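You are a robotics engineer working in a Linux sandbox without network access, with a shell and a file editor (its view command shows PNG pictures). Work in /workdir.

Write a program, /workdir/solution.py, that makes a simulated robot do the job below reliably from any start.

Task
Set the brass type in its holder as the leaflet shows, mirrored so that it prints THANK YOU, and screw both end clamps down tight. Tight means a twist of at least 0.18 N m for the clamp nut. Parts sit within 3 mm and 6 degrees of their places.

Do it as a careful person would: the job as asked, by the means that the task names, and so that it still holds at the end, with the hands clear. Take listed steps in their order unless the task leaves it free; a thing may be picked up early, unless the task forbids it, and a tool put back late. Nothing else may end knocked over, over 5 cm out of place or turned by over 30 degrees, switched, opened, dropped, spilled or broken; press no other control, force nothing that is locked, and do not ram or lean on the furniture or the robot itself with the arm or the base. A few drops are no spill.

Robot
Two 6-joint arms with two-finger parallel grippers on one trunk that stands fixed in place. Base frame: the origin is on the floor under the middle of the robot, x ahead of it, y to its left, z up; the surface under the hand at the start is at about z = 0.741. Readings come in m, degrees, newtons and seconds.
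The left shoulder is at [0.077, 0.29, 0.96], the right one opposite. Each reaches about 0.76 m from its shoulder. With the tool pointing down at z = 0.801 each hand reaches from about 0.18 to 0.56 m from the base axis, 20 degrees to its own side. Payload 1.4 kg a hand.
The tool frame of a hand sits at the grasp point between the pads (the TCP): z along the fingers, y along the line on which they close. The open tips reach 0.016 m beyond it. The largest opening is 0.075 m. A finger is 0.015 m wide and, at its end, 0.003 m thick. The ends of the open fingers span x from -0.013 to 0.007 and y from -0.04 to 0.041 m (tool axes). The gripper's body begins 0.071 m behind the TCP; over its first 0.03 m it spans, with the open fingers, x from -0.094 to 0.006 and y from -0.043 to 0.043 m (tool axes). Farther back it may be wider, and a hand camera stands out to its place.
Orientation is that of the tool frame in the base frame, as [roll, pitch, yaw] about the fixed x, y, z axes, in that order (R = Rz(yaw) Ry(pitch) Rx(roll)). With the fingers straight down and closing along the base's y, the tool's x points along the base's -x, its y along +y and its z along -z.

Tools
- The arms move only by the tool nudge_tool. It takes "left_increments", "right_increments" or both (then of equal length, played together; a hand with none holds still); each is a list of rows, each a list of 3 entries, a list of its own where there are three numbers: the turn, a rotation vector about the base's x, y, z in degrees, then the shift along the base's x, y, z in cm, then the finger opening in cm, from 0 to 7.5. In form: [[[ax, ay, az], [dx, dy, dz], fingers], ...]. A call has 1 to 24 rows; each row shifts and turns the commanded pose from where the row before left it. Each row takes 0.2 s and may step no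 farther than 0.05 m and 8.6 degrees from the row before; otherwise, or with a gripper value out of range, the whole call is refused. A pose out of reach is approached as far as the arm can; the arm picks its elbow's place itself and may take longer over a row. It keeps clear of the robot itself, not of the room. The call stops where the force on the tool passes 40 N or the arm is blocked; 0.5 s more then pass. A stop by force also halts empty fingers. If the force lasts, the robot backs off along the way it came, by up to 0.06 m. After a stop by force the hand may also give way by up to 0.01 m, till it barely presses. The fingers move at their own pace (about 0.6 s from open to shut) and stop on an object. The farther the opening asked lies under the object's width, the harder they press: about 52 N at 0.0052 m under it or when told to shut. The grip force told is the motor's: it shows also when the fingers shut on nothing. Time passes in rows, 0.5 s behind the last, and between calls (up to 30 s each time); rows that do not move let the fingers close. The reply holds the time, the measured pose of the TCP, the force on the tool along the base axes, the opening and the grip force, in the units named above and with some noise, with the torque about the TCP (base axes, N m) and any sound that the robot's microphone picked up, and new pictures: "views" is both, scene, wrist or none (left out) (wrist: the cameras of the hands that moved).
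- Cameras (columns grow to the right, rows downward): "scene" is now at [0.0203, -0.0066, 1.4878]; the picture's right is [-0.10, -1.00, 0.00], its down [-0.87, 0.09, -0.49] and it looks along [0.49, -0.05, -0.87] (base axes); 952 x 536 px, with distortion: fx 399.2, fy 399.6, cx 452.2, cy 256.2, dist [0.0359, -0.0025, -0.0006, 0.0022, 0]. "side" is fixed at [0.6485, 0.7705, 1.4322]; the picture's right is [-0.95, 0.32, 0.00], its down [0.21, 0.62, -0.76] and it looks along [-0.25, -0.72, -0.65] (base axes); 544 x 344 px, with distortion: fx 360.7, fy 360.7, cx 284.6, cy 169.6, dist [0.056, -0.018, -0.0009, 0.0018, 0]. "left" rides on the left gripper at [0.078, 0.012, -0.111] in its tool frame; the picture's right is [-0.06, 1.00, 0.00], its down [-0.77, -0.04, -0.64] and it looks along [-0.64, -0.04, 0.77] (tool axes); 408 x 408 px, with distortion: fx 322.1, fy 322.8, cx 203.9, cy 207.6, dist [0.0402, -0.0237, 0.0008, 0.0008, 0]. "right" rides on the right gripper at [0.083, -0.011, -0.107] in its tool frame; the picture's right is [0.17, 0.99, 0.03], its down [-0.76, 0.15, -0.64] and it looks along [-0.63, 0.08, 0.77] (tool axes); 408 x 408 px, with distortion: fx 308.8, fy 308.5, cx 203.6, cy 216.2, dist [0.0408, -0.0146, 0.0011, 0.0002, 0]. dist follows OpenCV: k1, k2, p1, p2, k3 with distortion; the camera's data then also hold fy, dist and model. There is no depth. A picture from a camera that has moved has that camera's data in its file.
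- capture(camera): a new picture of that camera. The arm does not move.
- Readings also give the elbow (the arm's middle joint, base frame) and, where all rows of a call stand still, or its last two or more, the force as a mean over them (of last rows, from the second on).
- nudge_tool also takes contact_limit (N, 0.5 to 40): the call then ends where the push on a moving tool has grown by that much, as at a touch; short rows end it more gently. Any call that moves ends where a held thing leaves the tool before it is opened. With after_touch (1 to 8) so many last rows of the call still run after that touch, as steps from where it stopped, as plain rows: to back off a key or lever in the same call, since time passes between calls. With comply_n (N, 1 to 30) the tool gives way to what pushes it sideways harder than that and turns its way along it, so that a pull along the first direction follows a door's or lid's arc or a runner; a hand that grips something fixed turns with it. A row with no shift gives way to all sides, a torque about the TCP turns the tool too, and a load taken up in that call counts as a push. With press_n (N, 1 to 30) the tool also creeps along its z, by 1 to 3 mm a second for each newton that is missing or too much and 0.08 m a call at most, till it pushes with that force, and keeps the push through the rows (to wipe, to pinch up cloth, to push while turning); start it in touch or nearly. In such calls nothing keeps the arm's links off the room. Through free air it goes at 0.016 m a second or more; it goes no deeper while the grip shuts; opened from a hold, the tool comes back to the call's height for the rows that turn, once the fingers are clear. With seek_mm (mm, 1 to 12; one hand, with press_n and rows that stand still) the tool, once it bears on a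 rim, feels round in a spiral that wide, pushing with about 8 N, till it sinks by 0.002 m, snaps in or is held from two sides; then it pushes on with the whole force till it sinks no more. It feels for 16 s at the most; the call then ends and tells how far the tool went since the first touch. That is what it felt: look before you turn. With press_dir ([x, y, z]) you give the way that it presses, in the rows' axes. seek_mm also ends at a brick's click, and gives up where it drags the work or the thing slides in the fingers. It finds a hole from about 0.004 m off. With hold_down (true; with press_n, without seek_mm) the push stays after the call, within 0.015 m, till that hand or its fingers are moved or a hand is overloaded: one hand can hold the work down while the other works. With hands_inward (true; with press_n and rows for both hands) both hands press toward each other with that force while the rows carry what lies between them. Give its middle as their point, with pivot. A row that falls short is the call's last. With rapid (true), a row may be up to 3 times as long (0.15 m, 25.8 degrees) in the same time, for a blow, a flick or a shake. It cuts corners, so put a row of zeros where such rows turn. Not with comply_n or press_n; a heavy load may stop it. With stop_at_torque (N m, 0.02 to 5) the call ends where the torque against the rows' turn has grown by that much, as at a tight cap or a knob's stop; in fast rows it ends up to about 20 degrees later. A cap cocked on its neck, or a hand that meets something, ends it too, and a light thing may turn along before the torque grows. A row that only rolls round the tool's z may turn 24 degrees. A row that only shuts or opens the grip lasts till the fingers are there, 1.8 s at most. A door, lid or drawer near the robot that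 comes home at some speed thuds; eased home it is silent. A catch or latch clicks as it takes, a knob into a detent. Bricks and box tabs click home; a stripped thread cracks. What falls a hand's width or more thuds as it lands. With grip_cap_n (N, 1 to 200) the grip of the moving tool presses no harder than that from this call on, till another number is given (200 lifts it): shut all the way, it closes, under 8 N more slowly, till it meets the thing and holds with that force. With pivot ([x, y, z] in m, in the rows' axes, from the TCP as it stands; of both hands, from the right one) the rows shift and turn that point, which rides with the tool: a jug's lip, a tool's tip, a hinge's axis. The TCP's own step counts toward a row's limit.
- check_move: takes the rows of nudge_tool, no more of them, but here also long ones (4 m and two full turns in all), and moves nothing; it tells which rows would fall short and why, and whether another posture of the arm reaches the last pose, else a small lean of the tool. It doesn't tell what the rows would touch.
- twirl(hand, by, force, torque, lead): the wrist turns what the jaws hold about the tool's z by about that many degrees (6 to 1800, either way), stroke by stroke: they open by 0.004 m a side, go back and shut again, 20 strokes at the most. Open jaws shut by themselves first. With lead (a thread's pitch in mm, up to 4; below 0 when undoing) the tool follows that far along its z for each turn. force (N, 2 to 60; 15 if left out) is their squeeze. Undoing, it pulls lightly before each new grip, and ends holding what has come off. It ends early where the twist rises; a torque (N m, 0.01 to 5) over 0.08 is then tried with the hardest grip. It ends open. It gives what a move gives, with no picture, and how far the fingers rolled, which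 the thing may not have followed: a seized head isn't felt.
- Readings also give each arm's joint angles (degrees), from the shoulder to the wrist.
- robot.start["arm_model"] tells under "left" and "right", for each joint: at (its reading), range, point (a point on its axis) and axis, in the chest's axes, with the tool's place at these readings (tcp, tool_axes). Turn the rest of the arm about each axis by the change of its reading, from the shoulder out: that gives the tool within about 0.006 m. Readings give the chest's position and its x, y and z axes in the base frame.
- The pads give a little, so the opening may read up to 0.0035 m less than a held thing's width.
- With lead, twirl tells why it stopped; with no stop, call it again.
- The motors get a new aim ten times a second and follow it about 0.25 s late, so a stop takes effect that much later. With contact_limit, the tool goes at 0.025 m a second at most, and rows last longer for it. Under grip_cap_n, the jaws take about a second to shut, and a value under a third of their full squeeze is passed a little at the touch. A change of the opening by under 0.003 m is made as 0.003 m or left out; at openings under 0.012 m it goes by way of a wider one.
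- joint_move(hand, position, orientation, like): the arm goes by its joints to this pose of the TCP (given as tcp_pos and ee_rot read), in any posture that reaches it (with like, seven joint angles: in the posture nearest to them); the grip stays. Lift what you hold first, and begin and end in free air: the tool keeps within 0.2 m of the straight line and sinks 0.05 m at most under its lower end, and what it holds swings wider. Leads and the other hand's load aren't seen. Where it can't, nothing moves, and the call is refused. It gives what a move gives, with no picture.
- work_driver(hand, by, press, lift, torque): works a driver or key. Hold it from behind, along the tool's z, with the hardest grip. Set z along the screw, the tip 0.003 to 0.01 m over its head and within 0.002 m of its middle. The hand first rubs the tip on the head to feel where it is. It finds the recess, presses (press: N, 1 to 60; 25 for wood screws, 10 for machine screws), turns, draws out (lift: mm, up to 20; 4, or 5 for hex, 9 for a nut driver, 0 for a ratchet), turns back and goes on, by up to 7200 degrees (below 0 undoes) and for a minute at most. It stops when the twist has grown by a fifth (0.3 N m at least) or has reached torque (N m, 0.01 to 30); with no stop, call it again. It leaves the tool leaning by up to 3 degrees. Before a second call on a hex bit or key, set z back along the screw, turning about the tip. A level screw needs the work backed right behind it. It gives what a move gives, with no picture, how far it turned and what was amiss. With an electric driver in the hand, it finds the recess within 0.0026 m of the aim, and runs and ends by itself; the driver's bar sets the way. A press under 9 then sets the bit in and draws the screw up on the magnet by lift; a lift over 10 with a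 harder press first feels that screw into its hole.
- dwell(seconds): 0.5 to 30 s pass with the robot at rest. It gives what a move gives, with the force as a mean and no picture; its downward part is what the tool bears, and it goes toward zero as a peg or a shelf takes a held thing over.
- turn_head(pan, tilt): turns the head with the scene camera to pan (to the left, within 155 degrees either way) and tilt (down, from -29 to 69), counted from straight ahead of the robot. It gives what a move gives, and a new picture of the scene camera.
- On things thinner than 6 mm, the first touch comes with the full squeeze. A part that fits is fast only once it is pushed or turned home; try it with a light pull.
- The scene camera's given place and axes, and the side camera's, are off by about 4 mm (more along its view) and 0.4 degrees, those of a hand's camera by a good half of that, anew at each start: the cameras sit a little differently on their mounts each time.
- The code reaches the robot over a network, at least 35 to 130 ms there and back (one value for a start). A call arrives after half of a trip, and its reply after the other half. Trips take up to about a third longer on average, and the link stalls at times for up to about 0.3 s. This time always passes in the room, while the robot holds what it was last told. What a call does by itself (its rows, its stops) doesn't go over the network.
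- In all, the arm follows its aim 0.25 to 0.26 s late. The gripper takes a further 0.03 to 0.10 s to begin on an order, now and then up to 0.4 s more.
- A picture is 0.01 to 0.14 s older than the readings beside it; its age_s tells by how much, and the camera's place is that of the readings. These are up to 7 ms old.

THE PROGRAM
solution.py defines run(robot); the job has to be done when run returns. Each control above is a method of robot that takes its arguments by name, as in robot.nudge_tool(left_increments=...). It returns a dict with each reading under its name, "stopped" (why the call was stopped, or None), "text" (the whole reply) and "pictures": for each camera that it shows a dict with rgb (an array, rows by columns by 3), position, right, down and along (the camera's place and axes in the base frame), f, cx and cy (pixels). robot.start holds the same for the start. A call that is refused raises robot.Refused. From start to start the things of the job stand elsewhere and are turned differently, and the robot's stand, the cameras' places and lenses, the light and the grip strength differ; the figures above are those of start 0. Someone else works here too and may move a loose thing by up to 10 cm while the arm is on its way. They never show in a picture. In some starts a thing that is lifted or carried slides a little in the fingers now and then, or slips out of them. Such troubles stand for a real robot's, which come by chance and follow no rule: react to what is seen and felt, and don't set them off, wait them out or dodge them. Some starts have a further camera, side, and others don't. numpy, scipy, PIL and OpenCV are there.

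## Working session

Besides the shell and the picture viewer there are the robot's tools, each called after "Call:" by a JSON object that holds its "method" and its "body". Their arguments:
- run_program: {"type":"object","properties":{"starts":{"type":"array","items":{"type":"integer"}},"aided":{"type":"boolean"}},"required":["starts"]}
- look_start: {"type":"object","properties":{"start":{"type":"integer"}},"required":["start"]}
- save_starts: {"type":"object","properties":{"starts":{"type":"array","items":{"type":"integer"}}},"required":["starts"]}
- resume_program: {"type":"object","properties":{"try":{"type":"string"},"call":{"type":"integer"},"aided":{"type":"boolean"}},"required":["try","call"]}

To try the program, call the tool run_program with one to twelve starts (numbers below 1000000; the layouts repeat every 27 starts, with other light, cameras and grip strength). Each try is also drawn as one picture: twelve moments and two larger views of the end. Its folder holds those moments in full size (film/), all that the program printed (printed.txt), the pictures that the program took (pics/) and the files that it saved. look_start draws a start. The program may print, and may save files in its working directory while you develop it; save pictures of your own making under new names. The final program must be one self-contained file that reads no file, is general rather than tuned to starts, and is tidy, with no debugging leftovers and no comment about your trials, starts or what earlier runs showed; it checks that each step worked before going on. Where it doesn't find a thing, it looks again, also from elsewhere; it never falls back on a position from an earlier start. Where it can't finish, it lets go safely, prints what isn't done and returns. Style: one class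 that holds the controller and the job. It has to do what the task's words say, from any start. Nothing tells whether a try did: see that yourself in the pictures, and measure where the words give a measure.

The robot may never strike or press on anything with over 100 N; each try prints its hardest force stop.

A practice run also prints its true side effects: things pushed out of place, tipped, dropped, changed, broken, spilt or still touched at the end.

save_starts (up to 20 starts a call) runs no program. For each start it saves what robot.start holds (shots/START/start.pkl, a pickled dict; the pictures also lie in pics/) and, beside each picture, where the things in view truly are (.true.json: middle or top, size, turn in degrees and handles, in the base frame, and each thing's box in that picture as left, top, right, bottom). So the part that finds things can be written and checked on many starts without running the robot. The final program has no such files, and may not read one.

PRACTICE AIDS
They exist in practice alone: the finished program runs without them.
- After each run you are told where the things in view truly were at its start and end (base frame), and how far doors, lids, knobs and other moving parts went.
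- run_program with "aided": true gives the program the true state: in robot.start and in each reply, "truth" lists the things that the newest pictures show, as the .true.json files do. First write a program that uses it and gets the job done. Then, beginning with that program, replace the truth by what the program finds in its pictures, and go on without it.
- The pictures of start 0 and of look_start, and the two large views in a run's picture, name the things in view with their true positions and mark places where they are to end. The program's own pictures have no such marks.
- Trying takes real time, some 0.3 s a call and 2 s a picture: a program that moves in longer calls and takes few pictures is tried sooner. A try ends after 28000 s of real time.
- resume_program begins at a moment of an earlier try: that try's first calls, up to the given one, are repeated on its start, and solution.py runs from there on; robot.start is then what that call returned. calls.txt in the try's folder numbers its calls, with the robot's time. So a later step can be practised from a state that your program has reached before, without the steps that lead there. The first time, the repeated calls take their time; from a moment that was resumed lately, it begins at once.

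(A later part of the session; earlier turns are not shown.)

View /tmp/m.png

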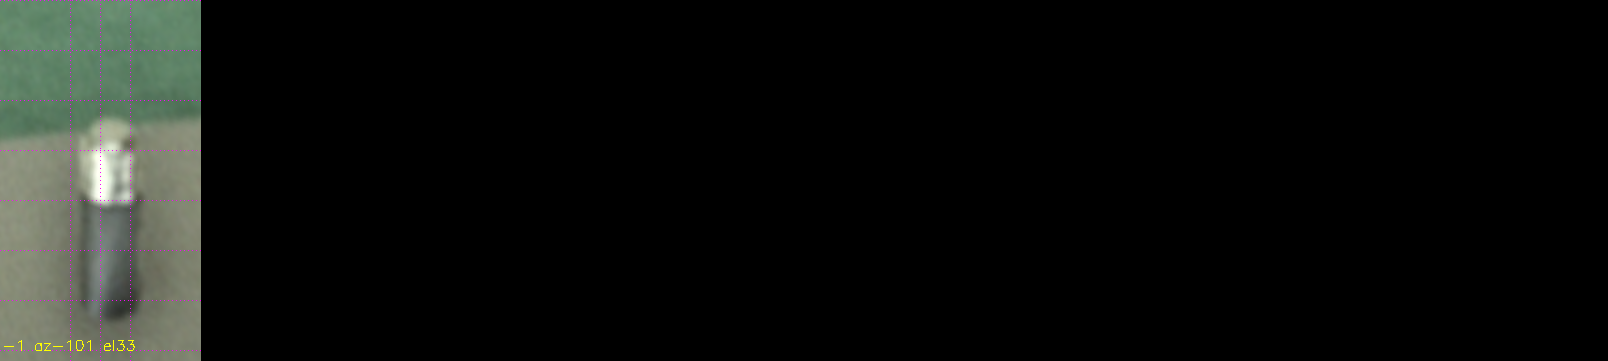

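```bash
cd /workdir && ls -la . src dev && cat src/10_geometry.py src/20_shapes.py
```

```text
.:
total 40
drwxr-xr-x  8 agent agent 4096 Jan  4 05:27 .
drwxr-xr-x 22 root  root  4096 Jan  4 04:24 ..
drwxr-xr-x  2 agent agent 4096 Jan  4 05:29 dev
drwxr-xr-x  2 agent agent 4096 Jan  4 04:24 pics
drwxr-xr-x 10 agent agent 4096 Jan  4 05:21 runs
drwxr-xr-x 29 agent agent 4096 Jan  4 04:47 shots
-rw-r--r--  1 agent agent 5581 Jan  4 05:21 solution.py
drwxr-xr-x  2 agent agent 4096 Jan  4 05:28 src
drwxr-xr-x  3 agent agent 4096 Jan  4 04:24 start0

dev:
total 66128
drwxr-xr-x 2 agent agent     4096 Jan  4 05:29 .
drwxr-xr-x 8 agent agent     4096 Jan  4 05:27 ..
-rw-r--r-- 1 agent agent     1809 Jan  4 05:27 core.py
-rw-r--r-- 1 agent agent     2313 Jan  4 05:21 exp_arm.py
-rw-r--r-- 1 agent agent     1896 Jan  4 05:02 exp_head.py
-rw-r--r-- 1 agent agent    12229 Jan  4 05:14 finger.pkl
-rw-r--r-- 1 agent agent     3591 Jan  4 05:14 fit_finger.py
-rw-r--r-- 1 agent agent     4939 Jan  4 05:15 fit_holder.py
-rw-r--r-- 1 agent agent 54553165 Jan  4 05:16 holder.pkl
-rw-r--r-- 1 agent agent     5065 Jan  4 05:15 lib.py
-rw-r--r-- 1 agent agent  6408833 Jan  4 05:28 meas.pkl
-rw-r--r-- 1 agent agent  6670504 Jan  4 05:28 meas2.pkl
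-rw-r--r-- 1 agent agent      785 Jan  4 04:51 mont.py
-rw-r--r-- 1 agent agent     2981 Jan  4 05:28 t_armfit.py
-rw-r--r-- 1 agent agent     3349 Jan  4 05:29 t_dims.py
-rw-r--r-- 1 agent agent     2904 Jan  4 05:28 t_meas.py
-rw-r--r-- 1 agent agent     1984 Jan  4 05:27 t_parts.py
-rw-r--r-- 1 agent agent      903 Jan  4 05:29 t_play.py

src:
total 36
drwxr-xr-x 2 agent agent  4096 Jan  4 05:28 .
drwxr-xr-x 8 agent agent  4096 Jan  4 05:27 ..
-rw-r--r-- 1 agent agent  3581 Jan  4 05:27 10_geometry.py
-rw-r--r-- 1 agent agent  7157 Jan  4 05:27 20_shapes.py
-rw-r--r-- 1 agent agent 10694 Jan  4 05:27 30_vision.py
-rw-r--r-- 1 agent agent  2224 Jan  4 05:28 40_arm.py
"""Sets the brass type of THANK YOU in its holder and screws both end clamps down.

Lengths are in metres and angles in radians; a pose is a 4 x 4 matrix. The holder's frame has
x along the row to the right, y away from the red stripe and z up from the top of the plate.
A part's frame stands on its foot and is parallel to the holder's once the part is in place.
"""
import itertools
from types import SimpleNamespace as Record

import cv2
import numpy as np
from scipy.ndimage import gaussian_filter1d
from scipy.spatial import ConvexHull
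from scipy.spatial.transform import Rotation

MM = 0.001
DEG = np.pi / 180
EX, EY, EZ = np.eye(3)


# ---------------------------------------------------------------- geometry

def rotation(vector):
    return cv2.Rodrigues(np.asarray(vector, float))[0]


def rotation_vector(matrix):
    return Rotation.from_matrix(matrix).as_rotvec()


def pose(position=(0, 0, 0), axes=np.eye(3)):
    result = np.eye(4)
    result[:3, :3] = axes
    result[:3, 3] = position
    return result


def upright(position, yaw):
    return pose(position, rotation(yaw * EZ))


def inverse(frame):
    return pose(-frame[:3, 3] @ frame[:3, :3], frame[:3, :3].T)


def apply(frame, points):
    return np.asarray(points) @ frame[:3, :3].T + frame[:3, 3]


def screw(vector):
    """The pose for three shifts followed by a rotation vector."""
    return pose(vector[:3], rotation(vector[3:]))


def between(first, second):
    """The shift and turn that lead from the first pose to the second, in the first one's axes."""
    step = inverse(first) @ second
    return np.r_[step[:3, 3], rotation_vector(step[:3, :3])]


def shifted(frame, shift):
    return pose(frame[:3, 3] + shift, frame[:3, :3])


def turned(frame, vector, pivot):
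    turn = rotation(vector)
    return pose(pivot + turn @ (frame[:3, 3] - pivot), turn @ frame[:3, :3])


def wrap(angle, period=2 * np.pi):
    return (angle + period / 2) % period - period / 2


def yaw_of(frame):
    return np.arctan2(frame[1, 0] - frame[0, 1], frame[0, 0] + frame[1, 1])


def tilt_of(frame):
    return np.arccos(np.clip(frame[2, 2], -1, 1))


def unit(vectors):
    return vectors / np.maximum(np.linalg.norm(vectors, axis=-1, keepdims=True), 1e-12)


def tool_axes(heading, lean):
    """Fingers down with the camera looking along heading, then leant forward about their closing line."""
    return rotation(heading * EZ) @ rotation(-lean * EY) @ np.diag([-1.0, 1.0, -1.0])


def corners(xs, ys, zs):
    return np.array(list(itertools.product(xs, ys, zs)), float)


def solid(points):
    """The bounding planes of the convex hull of the points."""
    return np.unique(ConvexHull(points).equations.round(9), axis=0)


def clearance(points, planes):
    return (points @ planes[:, :3].T + planes[:, 3]).max(-1)


def hidden(eye, points, planes, margin):
    """Whether the lines from the eye to the points pass through a solid grown by the margin."""
    start = planes[:, :3] @ eye + planes[:, 3] - margin
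    end = points @ planes[:, :3].T + planes[:, 3] - margin
    cross = start / np.where(np.abs(start - end) < 1e-12, 1e-12, start - end)
    enter = np.where(start > 0, np.where(end > 0, 2, cross), 0).max(-1)
    leave = np.where((start <= 0) & (end > 0), cross, 1).min(-1)
    return enter < leave


def arc(x, y, radius, first=0, last=345, count=24):
    angles = np.linspace(first, last, count) * DEG
    return [(x + radius * np.cos(a), y + radius * np.sin(a)) for a in angles]


def rectangle(left, right, near, far):
    return [(left, near), (right, near), (right, far), (left, far)]


# ---------------------------------------------------------------- the parts, the holder and the hand

ROW = ("T", "H", "A", "N", "K", "heart", "Y", "O", "U")
TYPE_WIDTH = {name: width * MM for name, width in zip(ROW, (15.6, 17.2, 18.0, 17.6, 16.4, 21.0, 17.8, 19.0, 17.2))}
TYPE_DEPTH, TYPE_BODY, TYPE_HEIGHT = 21.0 * MM, 21.5 * MM, 23.0 * MM
REVERSIBLE = ("H", "N", "O")
# Outlines of the mirrored faces in mm, with the raised metal to the left of the line.
GLYPHS = {
    "T": [[(6.6, 8.2), (-6.6, 8.2), (-6.6, 4.4), (-1.9, 4.4), (-1.9, -8.2), (1.9, -8.2), (1.9, 4.4), (6.6, 4.4)]],
    "H": [[(-7.2, -8.2), (-3.4, -8.2), (-3.4, -1.9), (3.4, -1.9), (3.4, -8.2), (7.2, -8.2), (7.2, 8.2),
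           (3.4, 8.2), (3.4, 1.9), (-3.4, 1.9), (-3.4, 8.2), (-7.2, 8.2)]],
    "A": [[(1.9, 8.2), (-1.9, 8.2), (-7.8, -8.2), (-3.9, -8.2), (-2.6, -4.4), (2.6, -4.4), (3.9, -8.2), (7.8, -8.2)],
          [(0, 2.9), (1.5, -1.3), (-1.5, -1.3)]],
    "N": [[(-7.3, -8.2), (-3.5, -8.2), (3.5, 2.2), (3.5, -8.2), (7.3, -8.2), (7.3, 8.2), (3.5, 8.2),
           (-3.5, -2.2), (-3.5, 8.2), (-7.3, 8.2)]],
    "K": [[(2.8, 8.2), (2.8, 1.8), (-2.4, 8.2), (-7, 8.2), (-1.3, 1.2), (-7, -8.2), (-2.7, -8.2), (1.6, -0.9),
           (2.8, -2.2), (2.8, -8.2), (6.6, -8.2), (6.6, 8.2)]],
    "heart": [[(0, -8.2)] + arc(4.5, 3.1, 4.7, -42, 163, 9) + arc(-4.5, 3.1, 4.7, 17, 222, 9)[1:]],
    "Y": [[(-1.9, -1.5), (-1.9, -8.2), (1.9, -8.2), (1.9, -1.5), (7.7, 8.2), (3.4, 8.2), (0, 2.2), (-3.4, 8.2),
           (-7.7, 8.2)]],
    "O": [arc(0, 0, 8.2), arc(0, 0, 4.3)[::-1]],
    "U": [[(-3.5, 8.2), (-7.3, 8.2)] + arc(0, -0.9, 7.3, 180, 360, 10) + [(7.3, 8.2), (3.5, 8.2)]
          + arc(0, -0.9, 3.5, 360, 180, 7)],
}
CLAMP_NOSE, CLAMP_TAIL, CLAMP_WIDTH, CLAMP_HEIGHT, CLAMP_HOLE = 38 * MM, 13 * MM, 21 * MM, 11 * MM, 3.7 * MM
NUT_RADIUS, NUT_HEIGHT, NUT_HOLE = 12.7 * MM, 12 * MM, 3.0 * MM
PLATE_END, PLATE_SIDE, PLATE_THICKNESS = 144.2 * MM, 31.35 * MM, 10.8 * MM
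RAIL_END, RAIL_INSIDE, RAIL_OUTSIDE, RAIL_HEIGHT = 93.4 * MM, 11.8 * MM, 15.85 * MM, 8.7 * MM
STRIPE_END, STRIPE_INSIDE = 29.85 * MM, 24.0 * MM
TAB_END, TAB_SIDE, TAB_HEIGHT = 166.8 * MM, 12.4 * MM, 3.0 * MM
STUD_PLACE, STUD_RADIUS, STUD_HEIGHT = 120 * MM, 3 * MM, 20 * MM

# One finger in the tool's frame, y counted from its gripping face: the outline that the hand camera sees.
FINGER_OUTLINE = MM * np.array([[-43.8, 1.4, -28.8], [-6.9, -0.1, 14.4], [5.7, 0.3, 15.8], [5.8, 2.9, 14.0],
                                [5.9, 7.4, -12.2], [6.05, 26.25, -57.6]])
FINGER_PIECES = [MM * np.vstack(rings) for rings in (
    (corners((-7, 6), (0, 3), (16,)), corners((-30, 6), (0, 7.6), (-12,))),
    (corners((-30, 6), (0, 7.6), (-12,)), corners((-70, 6), (0, 27), (-58, -90))))]
PALM = MM * corners((-100, 7), (-80, 80), (-120, -55))
FINGER_SOLIDS = [[solid(piece * [1, side, 1]) for piece in FINGER_PIECES] for side in (-1, 1)]
PALM_SOLID = solid(PALM)
TIP = 16 * MM

PLAIN, PALE, DARK, RED = range(4)
# How the colour changes on leaving a face across its edge; any change counts at a plain edge.
EDGE_COLOUR = np.array([[0, 0, 0], [-0.65, -0.62, -0.44], [0.58, 0.58, 0.58], [-0.35, 0.7, 0.62]])


def line_samples(start, end, spacing, look=PLAIN, weight=1.0, skip=0.5 * MM):
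    """Rows of point, direction, look and weight along an edge."""
    start, end = np.asarray(start, float), np.asarray(end, float)
    length = np.linalg.norm(end - start)
    count = max(1, round((length - 2 * skip) / spacing))
    along = skip + (np.arange(count)[:, None] + 0.5) / count * (length - 2 * skip)
    direction = (end - start) / length
    return np.c_[start + along * direction, np.tile(np.r_[direction, look, weight], (count, 1))]


def ring_samples(outline, height, spacing, look=PLAIN, weight=1.0):
    ring = np.c_[outline, np.full(len(outline), height)]
    return np.vstack([line_samples(a, b, spacing, look, weight) for a, b in zip(ring, np.roll(ring, -1, 0))])


def block(outline, low, high, spacing, top=(PLAIN, 1.0), sides=1.0, foot=1.0):
    """The edges and the solid of an upright prism."""
    edges = [ring_samples(outline, high, spacing, *top), ring_samples(outline, low, spacing, PLAIN, foot)]
    edges += [line_samples((*c, low), (*c, high), spacing, PLAIN, sides) for c in outline]
    edges = np.vstack(edges)
    return edges[edges[:, 7] > 0], solid([(*c, z) for c in outline for z in (low, high)])


def shape(blocks, extra, box):
    return Record(edges=np.vstack([edges for edges, _ in blocks] + extra), solids=[s for _, s in blocks], box=box)


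def type_shape(name):
    half, deep = TYPE_WIDTH[name] / 2, TYPE_DEPTH / 2
    body = block(rectangle(-half, half, -deep, deep), 0, TYPE_BODY, 2.5 * MM, top=(PLAIN, 0.5), foot=0.7)
    face = [ring_samples(MM * np.array(ring), TYPE_HEIGHT, 2 * MM, PALE) for ring in GLYPHS[name]]
    return shape([body], face, corners((-half, half), (-deep, deep), (0, TYPE_HEIGHT)))


def clamp_shape():
    """The clamp's frame stands under its hole; its nose points along -x."""
    outline = rectangle(-CLAMP_NOSE, CLAMP_TAIL, -CLAMP_WIDTH / 2, CLAMP_WIDTH / 2)
    hole = ring_samples(arc(0, 0, CLAMP_HOLE, 0, 330, 12), CLAMP_HEIGHT, 3 * MM, DARK)
    return shape([block(outline, 0, CLAMP_HEIGHT, 2.5 * MM)], [hole],
                 corners((-CLAMP_NOSE, CLAMP_TAIL), (-CLAMP_WIDTH / 2, CLAMP_WIDTH / 2), (0, CLAMP_HEIGHT)))


def nut_shape():
    hole = ring_samples(arc(0, 0, NUT_HOLE, 0, 330, 12), NUT_HEIGHT, 3 * MM, DARK)
    body = block(arc(0, 0, NUT_RADIUS, 0, 350, 36), 0, NUT_HEIGHT, 3 * MM, sides=0, foot=0)
    return shape([body], [hole], corners((-NUT_RADIUS, NUT_RADIUS), (-NUT_RADIUS, NUT_RADIUS), (0, NUT_HEIGHT)))


def holder_shape():
    spacing, floor = 6 * MM, -PLATE_THICKNESS
    blocks = [block(rectangle(-PLATE_END, PLATE_END, -PLATE_SIDE, PLATE_SIDE), floor, 0, spacing, sides=0, foot=0)]
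    for side in (-1, 1):
        rail = rectangle(-RAIL_END, RAIL_END, *sorted((side * RAIL_INSIDE, side * RAIL_OUTSIDE)))
        tab = rectangle(*sorted((side * (PLATE_END - 5 * MM), side * TAB_END)), -TAB_SIDE, TAB_SIDE)
        blocks += [block(rail, 0, RAIL_HEIGHT, 9 * MM, top=(PLAIN, 0.6), sides=0, foot=0),
                   block(tab, floor, floor + TAB_HEIGHT, spacing, top=(PLAIN, 0.6), sides=0, foot=0)]
    stripe = ring_samples(rectangle(-STRIPE_END, STRIPE_END, -PLATE_SIDE, -STRIPE_INSIDE), 0, 3 * MM, RED)
    return shape(blocks, [stripe[stripe[:, 1] > MM - PLATE_SIDE]],
                 corners((-TAB_END, TAB_END), (-PLATE_SIDE, PLATE_SIDE), (floor, RAIL_HEIGHT)))


def finger_shape(opening):
    edges = []
    for side in (-1, 1):
        chain = (FINGER_OUTLINE + opening / 2 * EY) * [1, side, 1]
        chain[0] += 0.25 * (chain[1] - chain[0])
        chain[-1] += 0.2 * (chain[-2] - chain[-1])
        edges += [line_samples(a, b, 3 * MM) for a, b in zip(chain, chain[1:])]
    return Record(edges=np.vstack(edges), solids=[])


def hand_solids(tool, opening):
    """The fingers and the palm as pairs of pose and solid."""
    return [(tool, PALM_SOLID)] + [(tool @ pose(side * opening / 2 * EY), piece)
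                                   for side, pieces in zip((-1, 1), FINGER_SOLIDS) for piece in pieces]
```

```bash
cd /workdir && cat src/30_vision.py src/40_arm.py
```

```text
# ---------------------------------------------------------------- pictures

def make_view(picture):
    axes = Rotation.from_matrix(np.c_[picture["right"], picture["down"], picture["along"]]).as_matrix()
    focal = np.array([picture["f"], picture.get("fy", picture["f"])], float)
    return Record(image=np.asarray(picture["rgb"], np.float32), pose=pose(picture["position"], axes), focal=focal,
                  centre=np.array([picture["cx"], picture["cy"]], float),
                  lens=np.array(picture.get("dist", np.zeros(5)), float), blockers=[])


def project(view, points):
    """Pixels of points given in the camera's frame."""
    flat = np.clip(points[..., :2] / np.maximum(points[..., 2:], 1e-3), -2, 2)
    x, y = flat[..., 0], flat[..., 1]
    k1, k2, p1, p2, k3 = view.lens
    r2 = x * x + y * y
    gain = 1 + r2 * (k1 + r2 * (k2 + r2 * k3))
    bent = np.stack([x * gain + 2 * p1 * x * y + p2 * (r2 + 2 * x * x),
                     y * gain + p1 * (r2 + 2 * y * y) + 2 * p2 * x * y], -1)
    return bent * view.focal + view.centre


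def in_sight(view, points, blockers=(), margin=1.5 * MM, border=4):
    """Which of the points, given in the camera's frame, show in the picture."""
    pixels = project(view, points)
    seen = (np.abs(points[..., :2]).max(-1) < 1.6 * points[..., 2]) & (points[..., 2] > 0.02)
    seen &= ((pixels > border) & (pixels < np.array(view.image.shape[1::-1]) - 1 - border)).all(-1)
    for frame, planes in [*view.blockers, *blockers]:
        local = inverse(frame)
        seen[seen] = ~hidden(local[:3, 3], apply(local, points[seen]), planes, margin)
    return seen


def sample(image, pixels):
    pixels = pixels.astype(np.float32)
    return cv2.remap(image, pixels[..., 0], pixels[..., 1], cv2.INTER_CUBIC, borderMode=cv2.BORDER_REPLICATE)


def flatten(view, plane, half, step, blockers=()):
    """The picture as seen square on to the xy plane of a pose in the camera's frame; rows run along y."""
    xs, ys = (np.arange(-round(h / step), round(h / step) + 1) * step for h in np.broadcast_to(half, 2))
    grid = np.stack(np.meshgrid(xs, ys, [0.0]), -1)[:, :, 0]
    points = apply(plane, grid)
    return sample(view.image, project(view, points)), in_sight(view, points, blockers, border=1), grid


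def find_edges(image, pixels, normals, looks, reach):
    """For each pixel, how far along its normal the likeliest edge lies, and its strength."""
    offsets = np.arange(-reach - 2, reach + 2.01, 0.5)
    along = normals[:, ::-1] * [-1, 1]
    line = pixels[:, None] + offsets[:, None] * normals[:, None]
    profile = np.mean([sample(image, line + side * along[:, None]) for side in (-1.2, 0, 1.2)], 0)
    slope = 2 * gaussian_filter1d(profile, 1.3, axis=1, order=1, mode="nearest")
    strength = np.where(looks[:, None] == PLAIN, np.linalg.norm(slope, axis=2),
                        np.einsum("nkc,nc->nk", slope, EDGE_COLOUR[looks]))
    inner = strength[:, 1:-1]
    peak = (inner > strength[:, :-2]) & (inner >= strength[:, 2:]) & (np.abs(offsets[1:-1]) <= reach)
    score = np.where(peak, inner, 0) * np.exp(-(offsets[1:-1] / reach) ** 2)
    rows, best = np.arange(len(pixels)), score.argmax(1)
    before, top, after = (strength[rows, best + k] for k in range(3))
    fine = 0.25 * (before - after) / np.minimum(before - 2 * top + after, -1e-9)
    return offsets[best + 1] + np.clip(fine, -0.5, 0.5), np.where(score.max(1) > 0, top, 0)


def fit_shape(view, outline, guess, spread, blockers=(), reaches=(5, 4, 3, 2, 2)):
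    """Fits a shape's edges to the picture, starting from its guessed pose in the camera's frame.

    Spread is the covariance of the guess. The result holds the pose, the information that the picture
    gives on it, the number of edge points in sight and the share of them that were found.
    """
    prior, estimate = np.linalg.inv(spread), guess
    for reach in reaches:
        eye = inverse(estimate)[:3, 3]
        seen = in_sight(view, apply(estimate, outline.edges[:, :3]), blockers)
        for planes in outline.solids:
            seen &= ~hidden(eye, outline.edges[:, :3], planes, -0.05 * MM)
        edges = outline.edges[seen]
        if len(edges) < 8:
            return Record(pose=guess, information=np.zeros((6, 6)), count=0, share=0.0)
        points, looks = edges[:, :3], edges[:, 6].astype(int)
        pixels = project(view, apply(estimate, points))
        moves = np.stack([project(view, apply(estimate, points + 1e-5 * e)) - pixels for e in np.eye(3)], 2) / 1e-5
        normals = unit(np.einsum("nij,nj->ni", moves, edges[:, 3:6]))[:, ::-1] * [-1, 1]
        pull = np.einsum("ni,nij->nj", normals, moves)
        jacobian = np.c_[pull, np.cross(points, pull)]
        offsets, strength = find_edges(view.image, pixels, normals, looks, reach)
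        trust = edges[:, 7] * np.clip((strength - 2) / 8, 0, 1)
        if (looks == PALE).any():
            gaps = np.linalg.norm(pixels[:, None] - pixels[looks == PALE], axis=2).min(1)
            trust *= (looks == PALE) | (gaps > reach + 1.5)
        astray, step = between(guess, estimate), np.zeros(6)
        for scale in np.geomspace(reach, reach / 4, 5):
            weights = trust / (1 + ((offsets - jacobian @ step) / scale) ** 2) ** 2 / (0.3 * reach) ** 2
            information = (jacobian * weights[:, None]).T @ jacobian
            step = np.linalg.solve(information + prior, jacobian.T @ (weights * offsets) - prior @ astray)
        estimate = estimate @ screw(step)
    found = (np.abs(offsets - jacobian @ step) < 0.9) & (strength > 3)
    return Record(pose=estimate, information=information, count=len(edges),
                  share=float(np.average(found, weights=edges[:, 7])), debug=(edges, pixels, normals, offsets, weights))


def correlate(feature, valid, template, mask):
    """Normalised correlation of a masked template with the valid part of a feature picture."""
    def slide(picture, kernel):
        return cv2.matchTemplate(picture.astype(np.float32), kernel.astype(np.float32), cv2.TM_CCORR)

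    feature = (feature - feature[valid].mean()) * valid
    count = np.maximum(slide(valid, mask), 1)
    mean, level = slide(feature, mask) / count, slide(valid, template * mask) / count
    variance = np.maximum(slide(feature ** 2, mask) / count - mean ** 2, 0)
    contrast = np.maximum(slide(valid, template ** 2 * mask) / count - level ** 2, 1e-3)
    score = (slide(feature, template * mask) / count - mean * level) / np.sqrt((variance + 1e-3) * contrast)
    return score * np.clip(count / mask.sum() / 0.85, 0, 1)


def paint(rings, yaw, half, step):
    """Outlines, turned by yaw and filled, on the same grid as a flattened picture."""
    size, fine = 2 * round(half / step) + 1, 4
    canvas = np.zeros((size * fine, size * fine), np.uint8)
    turn = rotation(yaw * EZ)[:2, :2]
    cv2.fillPoly(canvas, [np.round(16 * ((np.asarray(r) @ turn.T / step + size / 2) * fine - 0.5)).astype(np.int32)
                          for r in rings], 255, shift=4)
    return cv2.resize(canvas, (size, size), interpolation=cv2.INTER_AREA).astype(np.float32) / 255


def best_match(feature, valid, grid, templates):
    """The score, yaw and place of the best of the (yaw, template, mask) triples."""
    best = (-1.0, 0.0, np.zeros(3))
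    for yaw, template, mask in templates if valid.any() else ():
        scores = correlate(feature, valid, template, mask)
        row, column = np.unravel_index(scores.argmax(), scores.shape)
        if scores[row, column] > best[0]:
            best = (float(scores[row, column]), yaw, grid[row + len(mask) // 2, column + len(mask) // 2])
    return best


def greenness(image):
    return np.log((image[..., 1] + 8).clip(1) / (image[..., 0] + 8).clip(1))


def match_type(view, foot, radius, names, yaws=np.arange(36) * 10 * DEG):
    """Scores each letter near a guessed foot pose in the camera's frame; gives name: (score, pose)."""
    step, half = 0.8 * MM, 14.4 * MM
    image, valid, grid = flatten(view, foot @ pose(TYPE_HEIGHT * EZ), radius + half, step)
    feature = np.sqrt(image[..., :2].mean(2).clip(0) / 255) * 4
    result = {}
    for name in names:
        rings = [MM * np.array(ring) for ring in GLYPHS[name]]
        wide, deep = TYPE_WIDTH[name] / 2 - 0.3 * MM, TYPE_DEPTH / 2 - 0.8 * MM
        templates = ((yaw, cv2.GaussianBlur(paint(rings, yaw, half, step), None, 0.7),
                      paint([rectangle(-wide, wide, -deep, deep)], yaw, half, step)) for yaw in yaws)
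        score, yaw, place = best_match(feature, valid, grid, templates)
        result[name] = (score, foot @ upright(place, yaw))
    return result


def match_nut(view, foot, radius):
    step, half = 0.8 * MM, 17.6 * MM
    image, valid, grid = flatten(view, foot @ pose(NUT_HEIGHT * EZ), radius + half, step)
    feature = np.log(image[..., 0].clip(0) + 15) - 1.5 * greenness(image).clip(0, None)
    ring = paint([arc(0, 0, NUT_RADIUS), arc(0, 0, NUT_HOLE)], 0, half, step)
    mask = paint([arc(0, 0, 16.5 * MM)], 0, half, step) + 4 * paint([arc(0, 0, 5 * MM)], 0, half, step)
    score, _, place = best_match(feature, valid, grid, [(0, cv2.GaussianBlur(ring, None, 0.7), mask)])
    return score, foot @ pose(place)


def match_clamp(view, middle, radius):
    """Finds the clamp's dark outline near a guessed pose of its middle; gives the score and the middle's pose."""
    step, half = 1.2 * MM, 39.6 * MM
    top = middle @ pose(CLAMP_HEIGHT * EZ)
    image, valid, grid = flatten(view, top, radius + half, step)
    feature = -np.log(image[..., 1].clip(0) + 15) - 1.5 * greenness(image).clip(0, None)
    eye, length = inverse(top)[:3, 3], (CLAMP_NOSE + CLAMP_TAIL) / 2
    box = corners((-length, length), (-CLAMP_WIDTH / 2, CLAMP_WIDTH / 2), (-CLAMP_HEIGHT, 0))
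    templates = []
    for yaw in np.arange(30) * 6 * DEG:
        points = box @ rotation(yaw * EZ).T
        shadow = (eye + (points - eye) * eye[2] / (eye[2] - points[:, 2:]))[:, :2]
        body = paint([shadow[ConvexHull(shadow).vertices]], 0, half, step)
        templates.append((yaw, body, cv2.dilate(body, np.ones((9, 9), np.uint8))))
    score, yaw, place = best_match(feature, valid, grid, templates)
    return score, middle @ upright(place, yaw)


def hole_contrast(view, clamp):
    """How much darker than its rim the picture is where a clamp of this pose would have its hole."""
    image, valid, grid = flatten(view, clamp @ pose(CLAMP_HEIGHT * EZ), 8 * MM, 0.5 * MM)
    radius = np.linalg.norm(grid, axis=2)
    hole, rim = valid & (radius < 2.8 * MM), valid & (radius > 4.8 * MM) & (radius < 7.5 * MM)
    if hole.sum() < 30 or rim.sum() < 60:
        return None
    return float(np.log((np.median(image[rim]) + 6) / (image[hole].mean() + 6)))


# ---------------------------------------------------------------- arm kinematics

MOVING_JOINTS = [0, 1, 3, 4, 5, 6]


def make_chain(model, chest):
    """An arm's six joints in the base frame."""
    def rows(key):
        return np.array(model[key], float)[MOVING_JOINTS]

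    axes = Rotation.from_matrix(np.transpose(model["tool_axes"])).as_matrix()
    return Record(zero=rows("at") * DEG, limits=rows("range") * DEG, points=apply(chest, rows("point")),
                  axes=unit(rows("axis")) @ chest[:3, :3].T, tool=chest @ pose(model["tcp"], axes))


def forward(chain, joints):
    """The tool's pose, its Jacobian in base axes and a point on each joint's axis."""
    frame, axes, points = np.eye(4), np.empty((6, 3)), np.empty((6, 3))
    for i in range(6):
        axes[i], points[i] = frame[:3, :3] @ chain.axes[i], apply(frame, chain.points[i])
        frame = turned(frame, axes[i] * (joints[i] - chain.zero[i]), points[i])
    tool = frame @ chain.tool
    return tool, np.vstack([np.cross(axes, tool[:3, 3] - points).T, axes.T]), points


def mismatch(tool, target):
    """The shift and turn from the tool to the target in base axes."""
    return np.r_[target[:3, 3] - tool[:3, 3], rotation_vector(target[:3, :3] @ tool[:3, :3].T)]


def solve_joints(chain, target, seed):
    """The joint angles near the seed that give the pose, or None."""
    joints = np.array(seed, float)
    for _ in range(25):
        tool, jacobian, _ = forward(chain, joints)
        error = mismatch(tool, target)
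        if np.abs(error).max() < 2e-6:
            return joints
        step = np.linalg.solve(jacobian.T @ jacobian + 1e-7 * np.eye(6), jacobian.T @ error)
        joints += step * min(1, 0.4 / np.abs(step).max())
    return None


def gravity_load(chain, joints):
    """The torque that the arm's weight puts on each joint, roughly."""
    tool, jacobian, points = forward(chain, joints)
    masses = ((1.2, points[2], 2), (0.9, points[3], 3), (0.5, points[4], 4), (0.7, apply(tool, [-0.04, 0, -0.1]), 6))
    load = np.zeros(6)
    for mass, place, carriers in masses:
        load[:carriers] += np.einsum("ji,ij->i", jacobian[3:], np.cross(place - points, -9.81 * mass * EZ))[:carriers]
    return load
```

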